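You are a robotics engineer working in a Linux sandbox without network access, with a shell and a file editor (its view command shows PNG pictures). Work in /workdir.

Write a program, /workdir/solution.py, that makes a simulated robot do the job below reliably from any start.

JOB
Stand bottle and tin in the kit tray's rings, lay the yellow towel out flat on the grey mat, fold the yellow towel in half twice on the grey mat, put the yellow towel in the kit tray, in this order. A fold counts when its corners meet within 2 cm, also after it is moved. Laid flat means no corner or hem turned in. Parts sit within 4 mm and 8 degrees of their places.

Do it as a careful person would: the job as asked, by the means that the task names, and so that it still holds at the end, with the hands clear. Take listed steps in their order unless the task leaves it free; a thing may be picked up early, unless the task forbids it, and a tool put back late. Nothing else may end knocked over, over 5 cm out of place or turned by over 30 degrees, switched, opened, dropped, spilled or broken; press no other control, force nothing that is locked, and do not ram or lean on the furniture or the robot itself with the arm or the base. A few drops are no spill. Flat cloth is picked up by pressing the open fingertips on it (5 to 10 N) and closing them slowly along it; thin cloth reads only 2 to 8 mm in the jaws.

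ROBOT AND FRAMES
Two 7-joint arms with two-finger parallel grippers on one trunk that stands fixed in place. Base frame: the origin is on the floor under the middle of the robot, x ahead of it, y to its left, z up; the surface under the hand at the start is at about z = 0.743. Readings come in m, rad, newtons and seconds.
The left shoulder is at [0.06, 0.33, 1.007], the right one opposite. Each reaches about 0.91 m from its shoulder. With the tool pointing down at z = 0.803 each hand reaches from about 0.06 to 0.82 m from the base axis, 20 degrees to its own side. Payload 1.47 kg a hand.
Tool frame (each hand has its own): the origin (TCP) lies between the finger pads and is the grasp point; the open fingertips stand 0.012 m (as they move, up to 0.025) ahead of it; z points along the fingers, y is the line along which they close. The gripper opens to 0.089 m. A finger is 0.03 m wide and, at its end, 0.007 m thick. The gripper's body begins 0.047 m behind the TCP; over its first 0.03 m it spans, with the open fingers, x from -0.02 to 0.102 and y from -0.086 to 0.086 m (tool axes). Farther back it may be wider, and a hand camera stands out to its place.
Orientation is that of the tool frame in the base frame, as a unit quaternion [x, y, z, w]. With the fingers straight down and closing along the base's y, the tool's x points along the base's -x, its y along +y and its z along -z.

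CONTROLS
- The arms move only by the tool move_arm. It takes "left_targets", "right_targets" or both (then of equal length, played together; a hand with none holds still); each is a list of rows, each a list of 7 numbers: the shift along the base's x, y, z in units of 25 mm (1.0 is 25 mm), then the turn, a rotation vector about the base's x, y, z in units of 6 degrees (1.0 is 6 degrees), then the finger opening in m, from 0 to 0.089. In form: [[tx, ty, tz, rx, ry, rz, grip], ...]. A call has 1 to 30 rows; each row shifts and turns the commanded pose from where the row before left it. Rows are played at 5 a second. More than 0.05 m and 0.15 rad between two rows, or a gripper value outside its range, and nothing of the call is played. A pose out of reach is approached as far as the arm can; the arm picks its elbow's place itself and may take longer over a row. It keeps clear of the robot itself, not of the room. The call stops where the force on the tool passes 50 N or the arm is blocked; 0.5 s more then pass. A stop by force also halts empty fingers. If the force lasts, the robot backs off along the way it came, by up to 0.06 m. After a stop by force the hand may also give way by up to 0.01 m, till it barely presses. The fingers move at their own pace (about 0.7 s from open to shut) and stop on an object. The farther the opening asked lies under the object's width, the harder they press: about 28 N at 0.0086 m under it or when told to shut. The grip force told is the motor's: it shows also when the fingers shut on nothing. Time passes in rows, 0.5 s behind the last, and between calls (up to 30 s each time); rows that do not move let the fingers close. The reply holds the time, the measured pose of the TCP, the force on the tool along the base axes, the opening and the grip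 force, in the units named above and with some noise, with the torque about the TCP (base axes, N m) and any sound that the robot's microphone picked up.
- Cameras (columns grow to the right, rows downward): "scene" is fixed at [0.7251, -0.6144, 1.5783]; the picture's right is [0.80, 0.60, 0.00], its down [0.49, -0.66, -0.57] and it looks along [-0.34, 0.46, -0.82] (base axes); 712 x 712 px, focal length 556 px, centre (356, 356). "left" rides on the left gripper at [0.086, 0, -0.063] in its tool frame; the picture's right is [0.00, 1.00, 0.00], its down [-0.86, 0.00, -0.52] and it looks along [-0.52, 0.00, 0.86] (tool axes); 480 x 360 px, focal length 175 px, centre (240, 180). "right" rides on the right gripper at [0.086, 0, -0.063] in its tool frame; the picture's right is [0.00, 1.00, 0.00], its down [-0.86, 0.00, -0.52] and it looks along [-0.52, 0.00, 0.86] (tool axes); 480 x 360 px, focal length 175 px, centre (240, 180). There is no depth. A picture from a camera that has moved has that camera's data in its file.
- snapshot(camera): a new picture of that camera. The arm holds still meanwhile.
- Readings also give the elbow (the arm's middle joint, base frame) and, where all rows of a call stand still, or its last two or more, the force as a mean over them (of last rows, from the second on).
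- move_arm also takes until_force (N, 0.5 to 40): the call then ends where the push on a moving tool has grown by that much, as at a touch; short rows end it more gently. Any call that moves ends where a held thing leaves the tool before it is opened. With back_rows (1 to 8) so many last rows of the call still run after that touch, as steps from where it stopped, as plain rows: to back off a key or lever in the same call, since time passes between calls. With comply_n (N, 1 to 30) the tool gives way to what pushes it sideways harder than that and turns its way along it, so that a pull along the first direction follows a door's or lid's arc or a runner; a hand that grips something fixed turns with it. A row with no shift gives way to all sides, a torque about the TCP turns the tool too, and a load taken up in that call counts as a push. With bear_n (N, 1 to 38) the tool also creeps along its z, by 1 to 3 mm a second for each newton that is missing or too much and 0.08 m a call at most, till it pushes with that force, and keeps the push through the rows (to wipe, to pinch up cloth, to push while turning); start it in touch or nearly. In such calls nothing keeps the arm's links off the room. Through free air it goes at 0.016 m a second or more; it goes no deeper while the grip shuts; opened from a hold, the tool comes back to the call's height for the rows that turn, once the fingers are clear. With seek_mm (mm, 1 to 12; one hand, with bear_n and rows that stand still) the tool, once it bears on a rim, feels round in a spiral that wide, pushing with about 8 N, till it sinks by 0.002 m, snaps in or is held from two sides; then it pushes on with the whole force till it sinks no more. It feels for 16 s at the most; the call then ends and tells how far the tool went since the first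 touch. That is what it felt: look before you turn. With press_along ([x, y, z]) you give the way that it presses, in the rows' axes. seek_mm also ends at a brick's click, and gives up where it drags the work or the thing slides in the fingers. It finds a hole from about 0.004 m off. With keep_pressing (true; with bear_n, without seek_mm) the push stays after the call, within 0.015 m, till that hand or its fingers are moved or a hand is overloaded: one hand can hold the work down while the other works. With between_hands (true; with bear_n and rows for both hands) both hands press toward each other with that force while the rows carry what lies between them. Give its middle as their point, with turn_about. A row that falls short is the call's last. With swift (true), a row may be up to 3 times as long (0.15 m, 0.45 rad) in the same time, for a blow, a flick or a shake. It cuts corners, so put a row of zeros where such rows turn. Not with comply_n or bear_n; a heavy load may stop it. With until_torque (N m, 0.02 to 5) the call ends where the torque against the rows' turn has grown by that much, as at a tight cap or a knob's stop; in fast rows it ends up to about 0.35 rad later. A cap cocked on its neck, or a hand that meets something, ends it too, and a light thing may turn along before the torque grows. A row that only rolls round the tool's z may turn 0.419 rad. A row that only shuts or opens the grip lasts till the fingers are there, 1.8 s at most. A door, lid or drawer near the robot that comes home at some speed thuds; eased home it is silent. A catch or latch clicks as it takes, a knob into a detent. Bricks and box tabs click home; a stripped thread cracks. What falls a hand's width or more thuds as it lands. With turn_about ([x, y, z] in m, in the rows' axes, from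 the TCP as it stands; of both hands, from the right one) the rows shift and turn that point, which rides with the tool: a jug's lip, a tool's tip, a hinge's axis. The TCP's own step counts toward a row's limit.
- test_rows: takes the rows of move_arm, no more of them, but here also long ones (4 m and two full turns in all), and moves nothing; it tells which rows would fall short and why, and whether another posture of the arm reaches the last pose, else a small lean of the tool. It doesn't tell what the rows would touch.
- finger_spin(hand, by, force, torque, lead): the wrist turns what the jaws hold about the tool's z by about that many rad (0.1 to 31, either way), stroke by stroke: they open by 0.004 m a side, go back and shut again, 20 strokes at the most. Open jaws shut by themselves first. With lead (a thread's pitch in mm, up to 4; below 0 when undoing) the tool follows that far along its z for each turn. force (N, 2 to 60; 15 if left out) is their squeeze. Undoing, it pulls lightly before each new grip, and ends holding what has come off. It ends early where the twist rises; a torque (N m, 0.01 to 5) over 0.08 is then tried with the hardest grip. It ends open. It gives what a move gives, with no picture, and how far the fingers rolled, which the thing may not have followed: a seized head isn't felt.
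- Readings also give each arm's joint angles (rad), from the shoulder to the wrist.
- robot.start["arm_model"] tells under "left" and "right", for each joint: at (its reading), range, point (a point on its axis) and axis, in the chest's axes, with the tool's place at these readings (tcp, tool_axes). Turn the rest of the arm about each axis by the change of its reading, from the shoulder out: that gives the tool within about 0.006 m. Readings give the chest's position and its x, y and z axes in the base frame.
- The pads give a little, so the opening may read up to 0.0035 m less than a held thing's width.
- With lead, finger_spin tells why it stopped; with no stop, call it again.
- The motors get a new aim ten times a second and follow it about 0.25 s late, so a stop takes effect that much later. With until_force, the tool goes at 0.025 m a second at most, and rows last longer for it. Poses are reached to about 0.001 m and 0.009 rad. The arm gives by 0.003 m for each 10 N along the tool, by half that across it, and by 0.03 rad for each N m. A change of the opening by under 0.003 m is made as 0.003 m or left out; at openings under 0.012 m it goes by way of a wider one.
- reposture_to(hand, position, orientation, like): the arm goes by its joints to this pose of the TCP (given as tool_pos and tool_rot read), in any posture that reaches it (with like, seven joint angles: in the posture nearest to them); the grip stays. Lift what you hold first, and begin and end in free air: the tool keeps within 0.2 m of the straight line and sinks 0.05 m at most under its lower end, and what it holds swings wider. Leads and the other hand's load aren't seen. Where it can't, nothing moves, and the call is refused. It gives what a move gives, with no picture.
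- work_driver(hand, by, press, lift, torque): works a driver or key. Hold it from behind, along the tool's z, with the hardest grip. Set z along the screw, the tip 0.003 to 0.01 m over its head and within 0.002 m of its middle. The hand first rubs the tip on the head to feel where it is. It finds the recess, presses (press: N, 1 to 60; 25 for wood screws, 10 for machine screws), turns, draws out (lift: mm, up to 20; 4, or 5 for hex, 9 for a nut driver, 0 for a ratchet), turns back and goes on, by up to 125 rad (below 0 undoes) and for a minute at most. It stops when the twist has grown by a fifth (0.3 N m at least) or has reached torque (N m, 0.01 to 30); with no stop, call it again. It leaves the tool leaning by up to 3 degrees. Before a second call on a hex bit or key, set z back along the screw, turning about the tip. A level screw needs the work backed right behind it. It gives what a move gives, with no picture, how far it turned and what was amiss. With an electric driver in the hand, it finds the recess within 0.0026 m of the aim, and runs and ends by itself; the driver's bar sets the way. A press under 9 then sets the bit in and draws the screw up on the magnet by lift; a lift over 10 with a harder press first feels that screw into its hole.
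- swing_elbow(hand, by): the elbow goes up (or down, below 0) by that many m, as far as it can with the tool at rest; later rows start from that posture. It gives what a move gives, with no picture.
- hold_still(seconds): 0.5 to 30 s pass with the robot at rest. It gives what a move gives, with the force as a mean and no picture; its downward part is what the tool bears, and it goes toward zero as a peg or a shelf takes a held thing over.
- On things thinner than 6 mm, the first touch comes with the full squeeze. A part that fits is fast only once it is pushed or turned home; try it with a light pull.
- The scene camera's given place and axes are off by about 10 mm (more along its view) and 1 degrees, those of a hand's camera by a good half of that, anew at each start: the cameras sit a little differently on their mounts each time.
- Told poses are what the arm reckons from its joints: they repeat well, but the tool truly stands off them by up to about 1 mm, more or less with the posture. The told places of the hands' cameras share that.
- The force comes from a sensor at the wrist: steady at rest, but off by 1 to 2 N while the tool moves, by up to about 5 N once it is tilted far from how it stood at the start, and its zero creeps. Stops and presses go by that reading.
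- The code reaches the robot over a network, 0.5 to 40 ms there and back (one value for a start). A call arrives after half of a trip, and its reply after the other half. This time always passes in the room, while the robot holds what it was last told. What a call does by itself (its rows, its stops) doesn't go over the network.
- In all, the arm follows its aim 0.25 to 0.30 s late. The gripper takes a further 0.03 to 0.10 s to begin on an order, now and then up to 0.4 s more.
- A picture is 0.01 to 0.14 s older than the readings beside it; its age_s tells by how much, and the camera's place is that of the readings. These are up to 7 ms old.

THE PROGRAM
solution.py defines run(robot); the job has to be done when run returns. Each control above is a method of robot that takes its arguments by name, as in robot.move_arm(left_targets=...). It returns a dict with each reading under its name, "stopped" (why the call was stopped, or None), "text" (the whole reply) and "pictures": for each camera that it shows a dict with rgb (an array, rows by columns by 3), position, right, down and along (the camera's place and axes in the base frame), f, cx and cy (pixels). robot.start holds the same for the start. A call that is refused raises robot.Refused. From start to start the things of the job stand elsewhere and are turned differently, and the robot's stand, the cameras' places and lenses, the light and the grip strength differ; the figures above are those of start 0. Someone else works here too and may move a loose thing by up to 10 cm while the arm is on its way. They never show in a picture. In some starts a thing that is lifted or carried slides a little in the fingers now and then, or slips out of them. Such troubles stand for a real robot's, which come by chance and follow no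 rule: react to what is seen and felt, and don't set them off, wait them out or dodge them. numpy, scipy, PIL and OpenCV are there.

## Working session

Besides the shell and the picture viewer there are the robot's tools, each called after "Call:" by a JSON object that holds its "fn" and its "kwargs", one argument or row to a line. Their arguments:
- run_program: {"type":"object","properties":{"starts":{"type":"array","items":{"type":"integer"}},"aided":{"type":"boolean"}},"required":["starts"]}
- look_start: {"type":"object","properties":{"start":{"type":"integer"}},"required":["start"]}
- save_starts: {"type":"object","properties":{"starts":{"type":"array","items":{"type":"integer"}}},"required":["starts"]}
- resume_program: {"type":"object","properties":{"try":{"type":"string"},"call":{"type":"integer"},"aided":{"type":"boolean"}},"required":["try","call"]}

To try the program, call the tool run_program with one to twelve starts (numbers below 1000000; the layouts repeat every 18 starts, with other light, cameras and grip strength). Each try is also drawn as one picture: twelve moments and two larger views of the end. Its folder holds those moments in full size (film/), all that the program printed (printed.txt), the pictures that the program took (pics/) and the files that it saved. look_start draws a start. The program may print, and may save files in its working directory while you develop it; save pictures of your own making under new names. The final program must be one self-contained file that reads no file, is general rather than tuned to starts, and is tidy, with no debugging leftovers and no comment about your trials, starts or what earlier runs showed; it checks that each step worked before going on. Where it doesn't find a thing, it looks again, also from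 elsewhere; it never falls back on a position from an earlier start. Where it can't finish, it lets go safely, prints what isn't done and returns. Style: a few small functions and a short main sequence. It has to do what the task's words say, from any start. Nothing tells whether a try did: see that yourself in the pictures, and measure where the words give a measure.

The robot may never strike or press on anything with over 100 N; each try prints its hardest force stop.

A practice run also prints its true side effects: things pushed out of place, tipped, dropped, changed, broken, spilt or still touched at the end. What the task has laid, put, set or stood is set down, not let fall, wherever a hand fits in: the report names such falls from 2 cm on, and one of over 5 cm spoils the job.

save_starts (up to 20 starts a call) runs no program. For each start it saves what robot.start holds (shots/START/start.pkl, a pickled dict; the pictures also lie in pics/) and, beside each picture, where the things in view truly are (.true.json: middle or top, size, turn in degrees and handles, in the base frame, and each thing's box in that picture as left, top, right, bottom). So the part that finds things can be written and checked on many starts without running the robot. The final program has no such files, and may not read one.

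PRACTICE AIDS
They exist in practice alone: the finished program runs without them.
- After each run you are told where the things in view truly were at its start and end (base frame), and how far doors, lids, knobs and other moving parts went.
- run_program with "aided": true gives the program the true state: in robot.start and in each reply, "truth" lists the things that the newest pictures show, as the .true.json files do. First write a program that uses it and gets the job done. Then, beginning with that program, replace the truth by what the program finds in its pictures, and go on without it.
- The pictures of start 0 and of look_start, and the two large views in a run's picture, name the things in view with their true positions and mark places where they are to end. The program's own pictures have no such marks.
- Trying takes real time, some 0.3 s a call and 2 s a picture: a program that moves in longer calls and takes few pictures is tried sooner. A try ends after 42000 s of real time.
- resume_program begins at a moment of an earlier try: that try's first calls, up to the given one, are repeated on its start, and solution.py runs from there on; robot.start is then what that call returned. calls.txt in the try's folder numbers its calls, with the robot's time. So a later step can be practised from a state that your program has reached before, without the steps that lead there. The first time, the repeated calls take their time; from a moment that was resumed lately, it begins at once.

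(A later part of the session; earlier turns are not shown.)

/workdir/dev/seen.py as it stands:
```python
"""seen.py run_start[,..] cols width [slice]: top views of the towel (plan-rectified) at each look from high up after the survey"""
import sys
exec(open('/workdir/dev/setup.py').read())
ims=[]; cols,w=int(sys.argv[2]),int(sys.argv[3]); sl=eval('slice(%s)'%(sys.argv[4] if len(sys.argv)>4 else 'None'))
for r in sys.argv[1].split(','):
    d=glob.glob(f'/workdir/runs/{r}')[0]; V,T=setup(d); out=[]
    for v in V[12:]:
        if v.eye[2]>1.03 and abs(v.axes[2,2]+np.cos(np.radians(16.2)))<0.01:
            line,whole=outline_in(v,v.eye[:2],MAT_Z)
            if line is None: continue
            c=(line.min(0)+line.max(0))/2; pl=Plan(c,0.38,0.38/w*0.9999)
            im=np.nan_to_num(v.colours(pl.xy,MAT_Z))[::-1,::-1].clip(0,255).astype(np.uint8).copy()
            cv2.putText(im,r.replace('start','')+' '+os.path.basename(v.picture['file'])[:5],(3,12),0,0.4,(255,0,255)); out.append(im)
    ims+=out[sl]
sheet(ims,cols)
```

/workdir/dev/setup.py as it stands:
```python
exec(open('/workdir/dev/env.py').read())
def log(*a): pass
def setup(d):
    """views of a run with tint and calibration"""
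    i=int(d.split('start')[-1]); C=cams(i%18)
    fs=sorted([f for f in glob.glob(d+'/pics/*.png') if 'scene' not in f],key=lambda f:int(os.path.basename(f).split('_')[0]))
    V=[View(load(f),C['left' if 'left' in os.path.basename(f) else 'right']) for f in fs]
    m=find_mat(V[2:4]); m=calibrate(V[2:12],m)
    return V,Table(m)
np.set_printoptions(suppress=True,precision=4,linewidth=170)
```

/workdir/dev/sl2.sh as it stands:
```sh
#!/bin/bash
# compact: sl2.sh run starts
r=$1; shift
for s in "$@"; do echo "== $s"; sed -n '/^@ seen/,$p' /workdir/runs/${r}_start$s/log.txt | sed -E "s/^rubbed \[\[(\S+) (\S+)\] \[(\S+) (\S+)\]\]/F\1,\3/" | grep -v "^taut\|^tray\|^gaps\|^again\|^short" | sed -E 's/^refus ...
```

```bash
cd /workdir && dev/sl2.sh 099 68 71 72 74 75 | grep -v "^$"; grep -B6 -A4 "50 N" runs/099_start69/log.txt | cut -c1-220; grep -B8 -A2 "blocked" runs/099_start66/log.txt | cut -c1-200; python3 dev/seen.py 099_start67 6 320
```

```text
== 68
 @221 .29 .803  [.2453 .1932 .1459 .0709] .0531 [35 19 75 39] [-.0682 .3322] -8.6 43 72 SHAKE 1 p.0029 p.0041
@284 .86 .766  [.3015 .2685 .2731 .2585] .0104 [21 32 23 20] [.0627 -.0008] 3.1 37 10 STROKE F5.2,4.3
@309 1. .75  [.2924 .2961 .2964 .2978] .0036 [20 18 18 20] [-.0085 -.0001] -.2341 3 5 SHAKE -1 p.0024 p.0024
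@363 .92 .759  [.2999 .2692 .2942 .268] .0039 [20 18 19 18] [-.0498 .0009] .6188 3 5 STROKE F8.1,9.3
@387 1. .749  [.3014 .2964 .2957 .3011] .0051 [21 18 18 20] [.0156 -.0013] .5206 2 2 fold_across p.0036,.0024
  R@425 .51 .755 21:4 30:3 neat? [.2995 .1505 .2966 .1505] .0061 True fold_along pinch .0041 .0053
  R@474 .25 .759 10:14 20:3 21:15 30:1 31:15 32:2 neat? [.1538 .1478 .1527 .1503] .0077 True drag_to_tray nip .0053 [.4083 -.1937 .7713]
  R@499 .27 .758 10:6 20:4 21:6 30:1 31:6 32:2 neat? [.1545 .1505 .1549 .1531] .0057 True 
== 71
 @198 .37 .797  [.2517 .1733 .1388 .1722] .04 [21 33 26 22] [-.0848 .2828] -27.7 61 46 SHAKE 1 p.0026 p.007
@254 .86 .758  [.2925 .2647 .2871 .2734] .0111 [20 17 16 19] [.0579 .0008] 1.291 4 13 STROKE F5.9,4.4
@280 1. .751  [.295 .2994 .2975 .2963] .004 [19 18 20 19] [-.01 -.0011] -.2305 3 5 SHAKE -1 p.0026 p.0038
@337 .92 .758  [.2996 .27 .2952 .27] .0052 [19 18 20 18] [-.05 -.0004] .4681 4 3 STROKE F8.4,7.6
@363 1. .749  [.3013 .2972 .2968 .2986] .0054 [20 18 20 19] [.0141 .0005] .4342 2 1 fold_across p.0026,.0026
  R@401 .51 .754 21:3 30:3 neat? [.3008 .15 .2988 .15] .0047 True fold_along pinch .0058 .0048
  R@451 .25 .76 10:8 20:3 21:8 30:2 31:8 32:2 neat? [.1525 .148 .1525 .148] .0045 True drag_to_tray nip .0048 [.456 -.1956 .7721]
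  R@477 .26 .758 10:6 20:4 21:5 30:3 31:5 32:2 neat? [.154 .1487 .1541 .154] .0048 True 
== 72
 @192 .32 .809 10:93 [.1094 .2075 .2593 .2079] .0288 [19 18 23 29] [-.0904 .2638] 67.1 48 55 SHAKE 1 p.0022 p.0041
@250 .88 .758  [.2911 .2767 .301 .2503] .0075 [21 16 16 18] [.0563 .0094] -3.1 16 6 STROKE F6.1,5.8
@276 1. .751  [.2969 .298 .3005 .298] .0061 [19 18 19 19] [-.013 .0019] .3458 3 5 SHAKE -1 p.0022 p.003
@332 .92 .759  [.2998 .2696 .2965 .2693] .0047 [18 18 20 17] [-.0495 .0004] -.3582 4 2 STROKE F9.1,5.0
@358 1. .75  [.2982 .2948 .2969 .3006] .0057 [22 19 19 20] [-.008 .0147] -7.9 5 3 CENTRE F4.7,9.3
@383 1. .751  [.2992 .2987 .2938 .292] .0061 [21 19 19 18] [-.0028 .0149] -6.6 11 5 fold_across p.0056,.003
  R@423 .5 .757 21:3 30:6 neat? [.2994 .1503 .2915 .1521] .0065 True fold_along pinch .0059 .0048
  R@471 .25 .761 10:9 20:4 21:5 30:3 31:6 32:2 neat? [.1512 .1465 .1546 .1497] .0051 True drag_to_tray nip .0048 [.4061 -.1923 .7701]
  R@496 .27 .758 10:7 20:5 21:4 30:3 31:5 32:2 neat? [.1531 .1496 .1533 .1532] .0054 True 
== 74
 @200 .35 .795 10:91 [.2456 .1497 .163 .1705] .0411 [18 34 43 38] [-.0712 .2878] 10.7 59 43 SHAKE 1 p.0027 p.0027
@262 .87 .757  [.2924 .2748 .3022 .2503] .0068 [21 19 19 17] [.0537 .0079] -2.8 16 5 STROKE F4.1,6.0
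@290 .99 .75  [.2982 .298 .3002 .2981] .0043 [19 19 20 20] [-.011 .0016] .1954 1 4 SHAKE -1 p.0032 p.0024
@346 .92 .755  [.301 .2707 .2979 .2711] .0044 [19 19 19 20] [-.0514 -.0002] .6618 4 2 STROKE F7.3,7.6
@373 1. .749  [.303 .2978 .293 .3001] .0066 [20 20 18 20] [.0152 -.0005] .2199 1 4 fold_across p.0049,.0024
  R@412 .52 .753 21:5 30:2 neat? [.3003 .1456 .2964 .1516] .007 True fold_along pinch .0043 .0043
  R@459 .25 .759 10:7 20:4 21:3 30:2 31:5 32:3 neat? [.1514 .1475 .1539 .1513] .0058 True drag_to_tray nip .0043 [.5065 -.09 .7715]
  R@483 .26 .759 10:5 20:3 21:3 30:1 31:5 32:2 neat? [.1535 .1468 .1538 .1519] .0037 True 
== 75
 @207 .31 .801  [.2532 .1334 .1463 .1668] .0392 [63 33 45 18] [-.0321 .3047] -14.1 46 47 SHAKE 1 p.0028 p.0024 REF FAR
@269 .85 .767  [.2976 .2523 .2988 .2529] .0118 [24 18 16 19] [.0657 .0109] -3.3 12 7 STROKE F6.4,5.1
@293 1. .749  [.2955 .2968 .2992 .2976] .0051 [24 19 19 19] [-.0096 -.0002] .009 2 3 SHAKE -1 p.0024 p.0036
@349 .9 .758  [.2991 .27 .2967 .27] .0053 [18 19 19 19] [-.0495 -.0028] .2068 4 2 SHAKE 1 p.0043 p.0041
@405 .91 .765  [.2968 .2706 .2978 .2719] .0074 [21 18 22 20] [.0509 -.0022] .8439 10 5 STROKE F4.8,4.8
@430 1. .748  [.298 .2989 .298 .2976] .0043 [21 19 18 20] [-.0111 -.] .0003 2 2 fold_across p.0024,.0024
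  R@463 .52 .755 21:3 30:2 neat? [.3016 .1487 .2963 .1499] .0053 True fold_along pinch .0048 .0052 MEET MEET
  R@512 .25 .76 10:10 20:3 21:9 30:2 31:11 32:3 neat? [.154 .147 .154 .1502] .0055 True drag_to_tray nip .0041 [.5654 -.2464 .7707]
  R@535 .27 .758 10:6 20:5 21:5 30:1 31:5 32:4 neat? [.1538 .1509 .1549 .1514] .0038 True 
rubbed [[6.8 .0036] [4.7 .0036]]
@ seen 296.5 [[.285 .006 .744] [.285 -.289 .747] [.58 -.293 .744] [.582 .004 .744]] 1. .75 
flat? [.2967 .2959 .2983 .2982] .0047 [21 18 19 19] [-.0105 -.0003] .1465 2 5
SHAKE [[.2874 .0043] [.2841 -.2877]] -1
pinch [[left .0033]]
again [-.0007 .0014] .9773
   !! stop 325.4 stopped in row 5 (right hand): the force on the tool passed its limit at 50 N (the readings are from after the stop); the commanded pose is now the me
pinch [[right .0023]]
taut .2777 3.5
@ seen 349.0 [[.287 .003 .744] [.283 -.292 .744] [.527 -.294 .744] [.53 .001 .744]] .92 .758 
flat? [.3011 .2701 .2946 .2702] .005 [19 18 19 20] [-.0499 -.0011] -.7015 3 4
pinch [[right .002]]
   !! 268.1 left hand  : row 2 (row 2: the arm would meet the other arm; short by 0.018 m and 0.0 rad)
again [.0082 -.0033] 2.2
pinch [[left .0043]]
   !! 284.4 left hand  : row 1 (row 1: the arm would meet the other arm; short by 0.008 m and 0.087 rad)
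   !! 284.4 right hand : row 1 (row 1: the arm would meet the other arm; short by 0.008 m and 0.07 rad)
   !! 285.1 left hand  : row 1 (row 1: the arm would meet the other arm; short by 0.007 m and 0.07 rad)
   !! 285.1 right hand : row 1 (row 1: the arm would meet the other arm; short by 0.009 m and 0.07 rad)
   !! stop 285.1 stopped in row 1 (left hand): the arm was blocked (arm near the other arm); the commanded pose is now the measured one
   !! 285.7 left hand  : row 1 (row 1: the arm would meet the other arm; short by 0.007 m and 0.07 rad)
   !! 285.7 right hand : row 1 (row 1: the arm would meet the other arm; short by 0.009 m and 0.07 rad)
   !! stop 285.7 stopped in row 1 (left hand): the arm was blocked (arm near the other arm); the commanded pose is now the measured one
   !! 286.3 left hand  : row 1 (row 1: the arm would meet the other arm; short by 0.007 m and 0.07 rad)
   !! 286.3 right hand : row 1 (row 1: the arm would meet the other arm; short by 0.009 m and 0.07 rad)
   !! stop 286.3 stopped in row 1 (left hand): the arm was blocked (arm near the other arm); the commanded pose is now the measured one
   !! 286.9 left hand  : row 1 (row 1: the arm would meet the other arm; short by 0.007 m and 0.07 rad)
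   !! 286.9 right hand : row 1 (row 1: the arm would meet the other arm; short by 0.009 m and 0.07 rad)
   !! stop 286.9 stopped in row 1 (left hand): the arm was blocked (arm near the other arm); the commanded pose is now the measured one
   !! 287.5 left hand  : row 1 (row 1: the arm would meet the other arm; short by 0.007 m and 0.07 rad)
   !! 287.5 right hand : row 1 (row 1: the arm would meet the other arm; short by 0.009 m and 0.07 rad)
   !! stop 287.5 stopped in row 1 (left hand): the arm was blocked (arm near the other arm); the commanded pose is now the measured one
   !! 288.1 left hand  : row 1 (row 1: the arm would meet the other arm; short by 0.007 m and 0.07 rad)
   !! 288.1 right hand : row 1 (row 1: the arm would meet the other arm; short by 0.01 m and 0.07 rad)
   !! stop 288.1 stopped in row 1 (left hand): the arm was blocked (arm near the other arm); the commanded pose is now the measured one
   !! 288.7 left hand  : row 1 (row 1: the arm would meet the other arm; short by 0.007 m and 0.07 rad)
   !! 288.7 right hand : row 1 (row 1: the arm would meet the other arm; short by 0.01 m and 0.07 rad)
   !! stop 288.7 stopped in row 1 (left hand): the arm was blocked (arm near the other arm); the commanded pose is now the measured one
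   !! 289.3 left hand  : row 1 (row 1: the arm would meet the other arm; short by 0.007 m and 0.07 rad)
   !! 289.3 right hand : row 1 (row 1: the arm would meet the other arm; short by 0.01 m and 0.07 rad)
   !! stop 289.3 stopped in row 1 (left hand): the arm was blocked (arm near the other arm); the commanded pose is now the measured one
   !! 289.9 left hand  : row 1 (row 1: the arm would meet the other arm; short by 0.007 m and 0.07 rad)
   !! 289.9 right hand : row 1 (row 1: the arm would meet the other arm; short by 0.01 m and 0.07 rad)
   !! stop 289.9 stopped in row 1 (left hand): the arm was blocked (arm near the other arm); the commanded pose is now the measured one
   !! 290.5 left hand  : row 1 (row 1: the arm would meet the other arm; short by 0.008 m and 0.07 rad)
   !! 290.5 right hand : row 1 (row 1: the arm would meet the other arm; short by 0.01 m and 0.07 rad)
   !! stop 290.5 stopped in row 1 (left hand): the arm was blocked (arm near the other arm); the commanded pose is now the measured one
   !! 291.1 left hand  : row 1 (row 1: the arm would meet the other arm; short by 0.008 m and 0.07 rad)
   !! 291.1 right hand : row 1 (row 1: the arm would meet the other arm; short by 0.01 m and 0.07 rad)
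   !! stop 291.1 stopped in row 1 (left hand): the arm was blocked (arm near the other arm); the commanded pose is now the measured one
   !! 291.7 left hand  : row 1 (row 1: the arm would meet the other arm; short by 0.008 m and 0.07 rad)
   !! 291.7 right hand : row 1 (row 1: the arm would meet the other arm; short by 0.01 m and 0.07 rad)
   !! stop 291.7 stopped in row 1 (left hand): the arm was blocked (arm near the other arm); the commanded pose is now the measured one
   !! 292.3 left hand  : row 1 (row 1: the arm would meet the other arm; short by 0.008 m and 0.07 rad)
   !! 292.3 right hand : row 1 (row 1: the arm would meet the other arm; short by 0.01 m and 0.07 rad)
   !! stop 292.3 stopped in row 1 (left hand): the arm was blocked (arm near the other arm); the commanded pose is now the measured one
   !! 292.9 left hand  : row 1 (row 1: the arm would meet the other arm; short by 0.008 m and 0.07 rad)
   !! 292.9 right hand : row 1 (row 1: the arm would meet the other arm; short by 0.01 m and 0.07 rad)
   !! stop 292.9 stopped in row 1 (left hand): the arm was blocked (arm near the other arm); the commanded pose is now the measured one
   !! 293.5 left hand  : row 1 (row 1: the arm would meet the other arm; short by 0.008 m and 0.07 rad)
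   !! 293.5 right hand : row 1 (row 1: the arm would meet the other arm; short by 0.011 m and 0.07 rad)
   !! stop 293.5 stopped in row 1 (left hand): the arm was blocked (arm near the other arm); the commanded pose is now the measured one
   !! 294.1 left hand  : row 1 (row 1: the arm would meet the other arm; short by 0.008 m and 0.07 rad)
   !! 294.1 right hand : row 1 (row 1: the arm would meet the other arm; short by 0.011 m and 0.07 rad)
   !! stop 294.1 stopped in row 1 (left hand): the arm was blocked (arm near the other arm); the commanded pose is now the measured one
   !! 294.7 left hand  : row 1 (row 1: the arm would meet the other arm; short by 0.008 m and 0.07 rad)
   !! 294.7 right hand : row 1 (row 1: the arm would meet the other arm; short by 0.011 m and 0.07 rad)
   !! stop 294.7 stopped in row 1 (left hand): the arm was blocked (arm near the other arm); the commanded pose is now the measured one
   !! 295.3 left hand  : row 1 (row 1: the arm would meet the other arm; short by 0.008 m and 0.07 rad)
   !! 295.3 right hand : row 1 (row 1: the arm would meet the other arm; short by 0.011 m and 0.07 rad)
   !! stop 295.3 stopped in row 1 (left hand): the arm was blocked (arm near the other arm); the commanded pose is now the measured one
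taut .3637 .2502
   !! 296.2 left hand  : row 1 (row 1: the arm would meet the other arm; short by 0.019 m and 0.122 rad)
```

View /tmp/a.png

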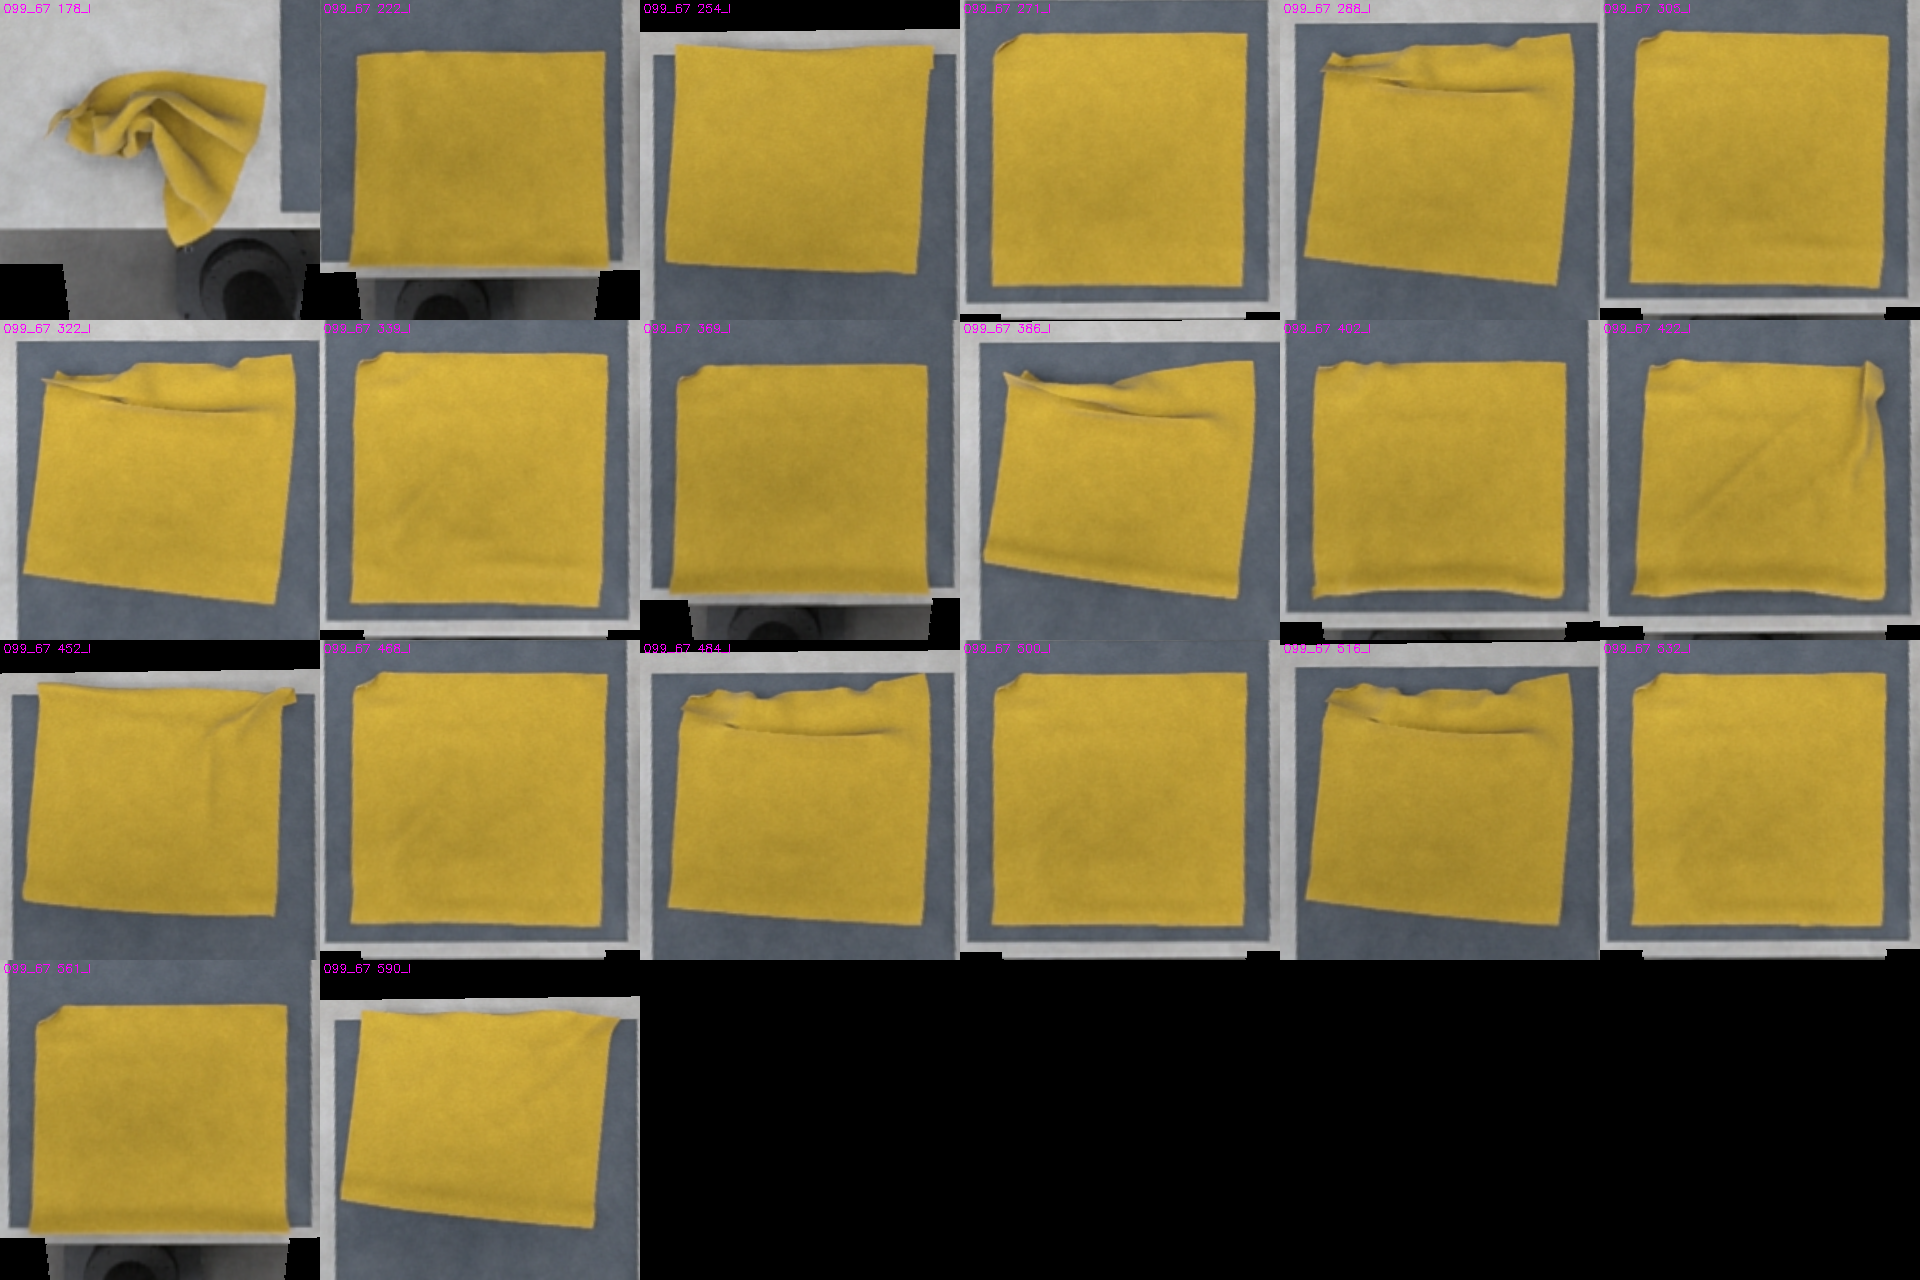

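```bash
cd /workdir; ls; wc -l src/*.py; cat src/a_rig.py
```

```text
__pycache__
dev
pics
runs
shots
sol_073.py
sol_088.py
sol_094.py
sol_099.py
solution.py
src
src_071
src_073
src_087
src_094
start0
  172 src/a_rig.py
  265 src/b_see.py
  271 src/c_things.py
   92 src/d_outline.py
  438 src/e_towel.py
 1238 total
"""Packs a polishing kit: bottle and tin go into the tray's rings, then the towel is spread,
folded twice on the mat and laid in the tray. Lengths are in m, angles in degrees."""
import re
from collections import namedtuple

import cv2
import numpy as np
from scipy import ndimage
from scipy.optimize import least_squares
from scipy.spatial import KDTree
from scipy.spatial.transform import Rotation
from scipy.stats import siegelslopes

HANDS = ("left", "right")
SIDE, OTHER = {"left": 1, "right": -1}, {"left": "right", "right": "left"}
SHOULDER = {"left": np.array([0.06, 0.33, 1.007]), "right": np.array([0.06, -0.33, 1.007])}
DOWN = Rotation.from_quat([0, 1, 0, 0])
OPEN, TIP = 0.089, 0.0245           # widest opening; fingertips ahead of the TCP when nearly shut
UPRIGHT = 0.71                      # how far from its shoulder a hand reaches the table without leaning
TABLE_Z, MAT_Z, MAT_SIZE = 0.740, 0.743, 0.36
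TABLE_EDGE = -0.195                 # the table's near edge, from the mat's middle
TRAY_Z, WALL_Z, TRAY_SIZE = 0.744, 0.775, 0.225
CLEAR_Z = 0.790                     # a height at which things pass over the tray and its rings
PATIENCE = 1800                     # seconds after which the towel is not spread out again


class Trouble(Exception):
    """A step that could not be completed."""


# ---------------------------------------------------------------- moving

def turned(yaw, pitch=0.0, roll=0.0):
    """Tool orientation. At yaw 0 the camera is on the robot's side of the fingers;
    a pitch below 0 swings the fingertips toward the camera's side."""
    return Rotation.from_euler("ZYX", [yaw, -pitch, roll], degrees=True) * DOWN


def pose(at=None, yaw=None, pitch=None, roll=None, grip=None):
    """A waypoint [x, y, z, yaw, pitch, roll, grip]; what is left out stays as it was."""
    return np.array([*([None] * 3 if at is None else at), yaw, pitch, roll, grip], float)


def heading(angle):
    return np.array([np.cos(np.radians(angle)), np.sin(np.radians(angle))])


def bearing(vector):
    return np.degrees(np.arctan2(vector[1], vector[0]))


def unit(vector):
    return np.asarray(vector) / np.linalg.norm(vector)


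def nearest_turn(angle, to, period=360):
    return to + (angle - to + period / 2) % period - period / 2


def reaches(hand, point, rot):
    """Whether the wrist is within the arm's reach when the fingertips are at that point."""
    x, y, z = point - rot.apply([0, 0, 0.2715]) - SHOULDER[hand]
    return np.hypot(np.hypot(x, y) - 0.076, z) < 0.63


class Rig:
    """The two arms and their cameras."""

    def __init__(self, robot):
        self.robot, self.now = robot, robot.start
        self.grip = {h: OPEN for h in HANDS}
        self.camera = {h: Camera(robot.start["pictures"][h], self.pos(h), self.rot(h)) for h in HANDS}

    def pos(self, hand):
        return np.array(self.now[hand + "_tool_pos"], float)

    def rot(self, hand):
        return Rotation.from_quat(self.now[hand + "_tool_rot"])

    def gap(self, hand):
        return self.now[hand + "_finger_gap"]

    def force(self, hand):
        return np.array(self.now[hand + "_wrist_force"], float)

    def state(self, hand):
        yaw, pitch, roll = (self.rot(hand) * DOWN.inv()).as_euler("ZYX", degrees=True)
        return pose(self.pos(hand), yaw, -pitch, roll, self.grip[hand])

    def rows(self, ways, step, turn):
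        """Cuts each hand's waypoints into the rows of move_arm; also gives the pose after each row."""
        last = {h: self.state(h) for h in ways}
        rows, poses = {h: [] for h in ways}, {h: [] for h in ways}
        for points in zip(*ways.values()):
            goal = {h: np.where(np.isnan(p), last[h], p) for h, p in zip(ways, points)}
            for h in ways:
                goal[h][3] = nearest_turn(goal[h][3], last[h][3])
            count = max(max(np.linalg.norm((goal[h] - last[h])[:3]) / step,
                            np.linalg.norm((goal[h] - last[h])[3:6]) / turn, 1) for h in ways)
            for h in ways:
                line = np.linspace(last[h], goal[h], int(np.ceil(count)) + 1)
                line[:, 6] = goal[h][6]
                for a, b in zip(line, line[1:]):
                    spin = (turned(*b[3:6]) * turned(*a[3:6]).inv()).as_rotvec(degrees=True)
                    rows[h].append(np.r_[(b - a)[:3] / 0.025, spin / 6, b[6]].tolist())
                    poses[h].append(b)
            last = goal
        return rows, poses

    def move(self, ways, step=0.04, turn=7.5, **options):
        """Moves the hands together through their waypoints; True if they arrive.
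        Cloth that only settles in shut jaws is reported as lost, so that such a report does not end the move."""
        rows, poses = self.rows(ways, step, turn)
        goal = {h: poses[h][-1] for h in ways}
        for _ in range(6):
            self.now = self.robot.move_arm(**{h + "_targets": rows[h][:30] for h in ways}, **options)
            note(self)
            stopped = self.now["stopped"] or ""
            row = re.search(r"row (\d+)", stopped)
            done = min(int(row[1]) if row else 30, *map(len, rows.values()))
            self.grip.update({h: poses[h][done - 1][6] for h in ways})
            if stopped and not ("left the tool" in stopped and max(self.grip[h] for h in ways) < 0.03):
                return False
            rows, poses = self.rows({h: poses[h][done:] for h in ways}, step * 1.2, turn * 1.1)
            if not any(rows.values()):
                break
        return all(np.linalg.norm(self.pos(h) - goal[h][:3]) < 0.012 for h in ways)

    def go(self, hand, *points, **options):
        return self.move({hand: points}, **options)

    def fly(self, hand, goal):
        """Goes through free air by the joints, into the plain elbow-up posture."""
        goal = np.where(np.isnan(goal), self.state(hand), goal)
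        side, out = SIDE[hand], bearing(goal[:3] - SHOULDER[hand])
        goal[3] = nearest_turn(goal[3], out + 180 * side)
        like = np.radians([-side * out, 0, 0, 120, 0, 60, side * (goal[3] - out) - 180])
        try:
            self.now = self.robot.reposture_to(hand=hand, position=goal[:3].tolist(), like=like.tolist(),
                                               orientation=turned(*goal[3:6]).as_quat().tolist())
        except self.robot.Refused as e:
            log("refused", hand, goal.round(2), e)
            pass
        return self.go(hand, goal)

    def fly_both(self, goals):
        """The hand that is over the middle of the table goes first, so that it is out of the other's way."""
        for hand in sorted(goals, key=lambda h: SIDE[h] * self.pos(h)[1]):
            self.fly(hand, goals[hand])

    def look(self, hand):
        return View(self.robot.snapshot(camera=hand)["pictures"][hand], self.camera[hand])

    def eye_pose(self, hand, eye, yaw, pitch):
        """The waypoint that brings the hand's camera to a place."""
        return pose(np.asarray(eye) - turned(yaw, pitch).apply(self.camera[hand].mount), yaw, pitch, 0, OPEN)

    def look_from(self, hand, eye, pitch=-12.0):
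        self.fly(hand, self.eye_pose(hand, eye, 180 * SIDE[hand], pitch))
        return self.look(hand)

    def rise(self, hand, z=0.96):
        if self.pos(hand)[2] < z - 0.01:
            self.go(hand, pose([None, None, z]))

    def park(self, hand):
        aside = [0.45, 0.5 * SIDE[hand], 1.05]
        if np.linalg.norm(self.pos(hand) - aside) > 0.01:
            self.rise(hand)
            self.fly(hand, pose(aside, 180 * SIDE[hand], 0, 0, OPEN))
```

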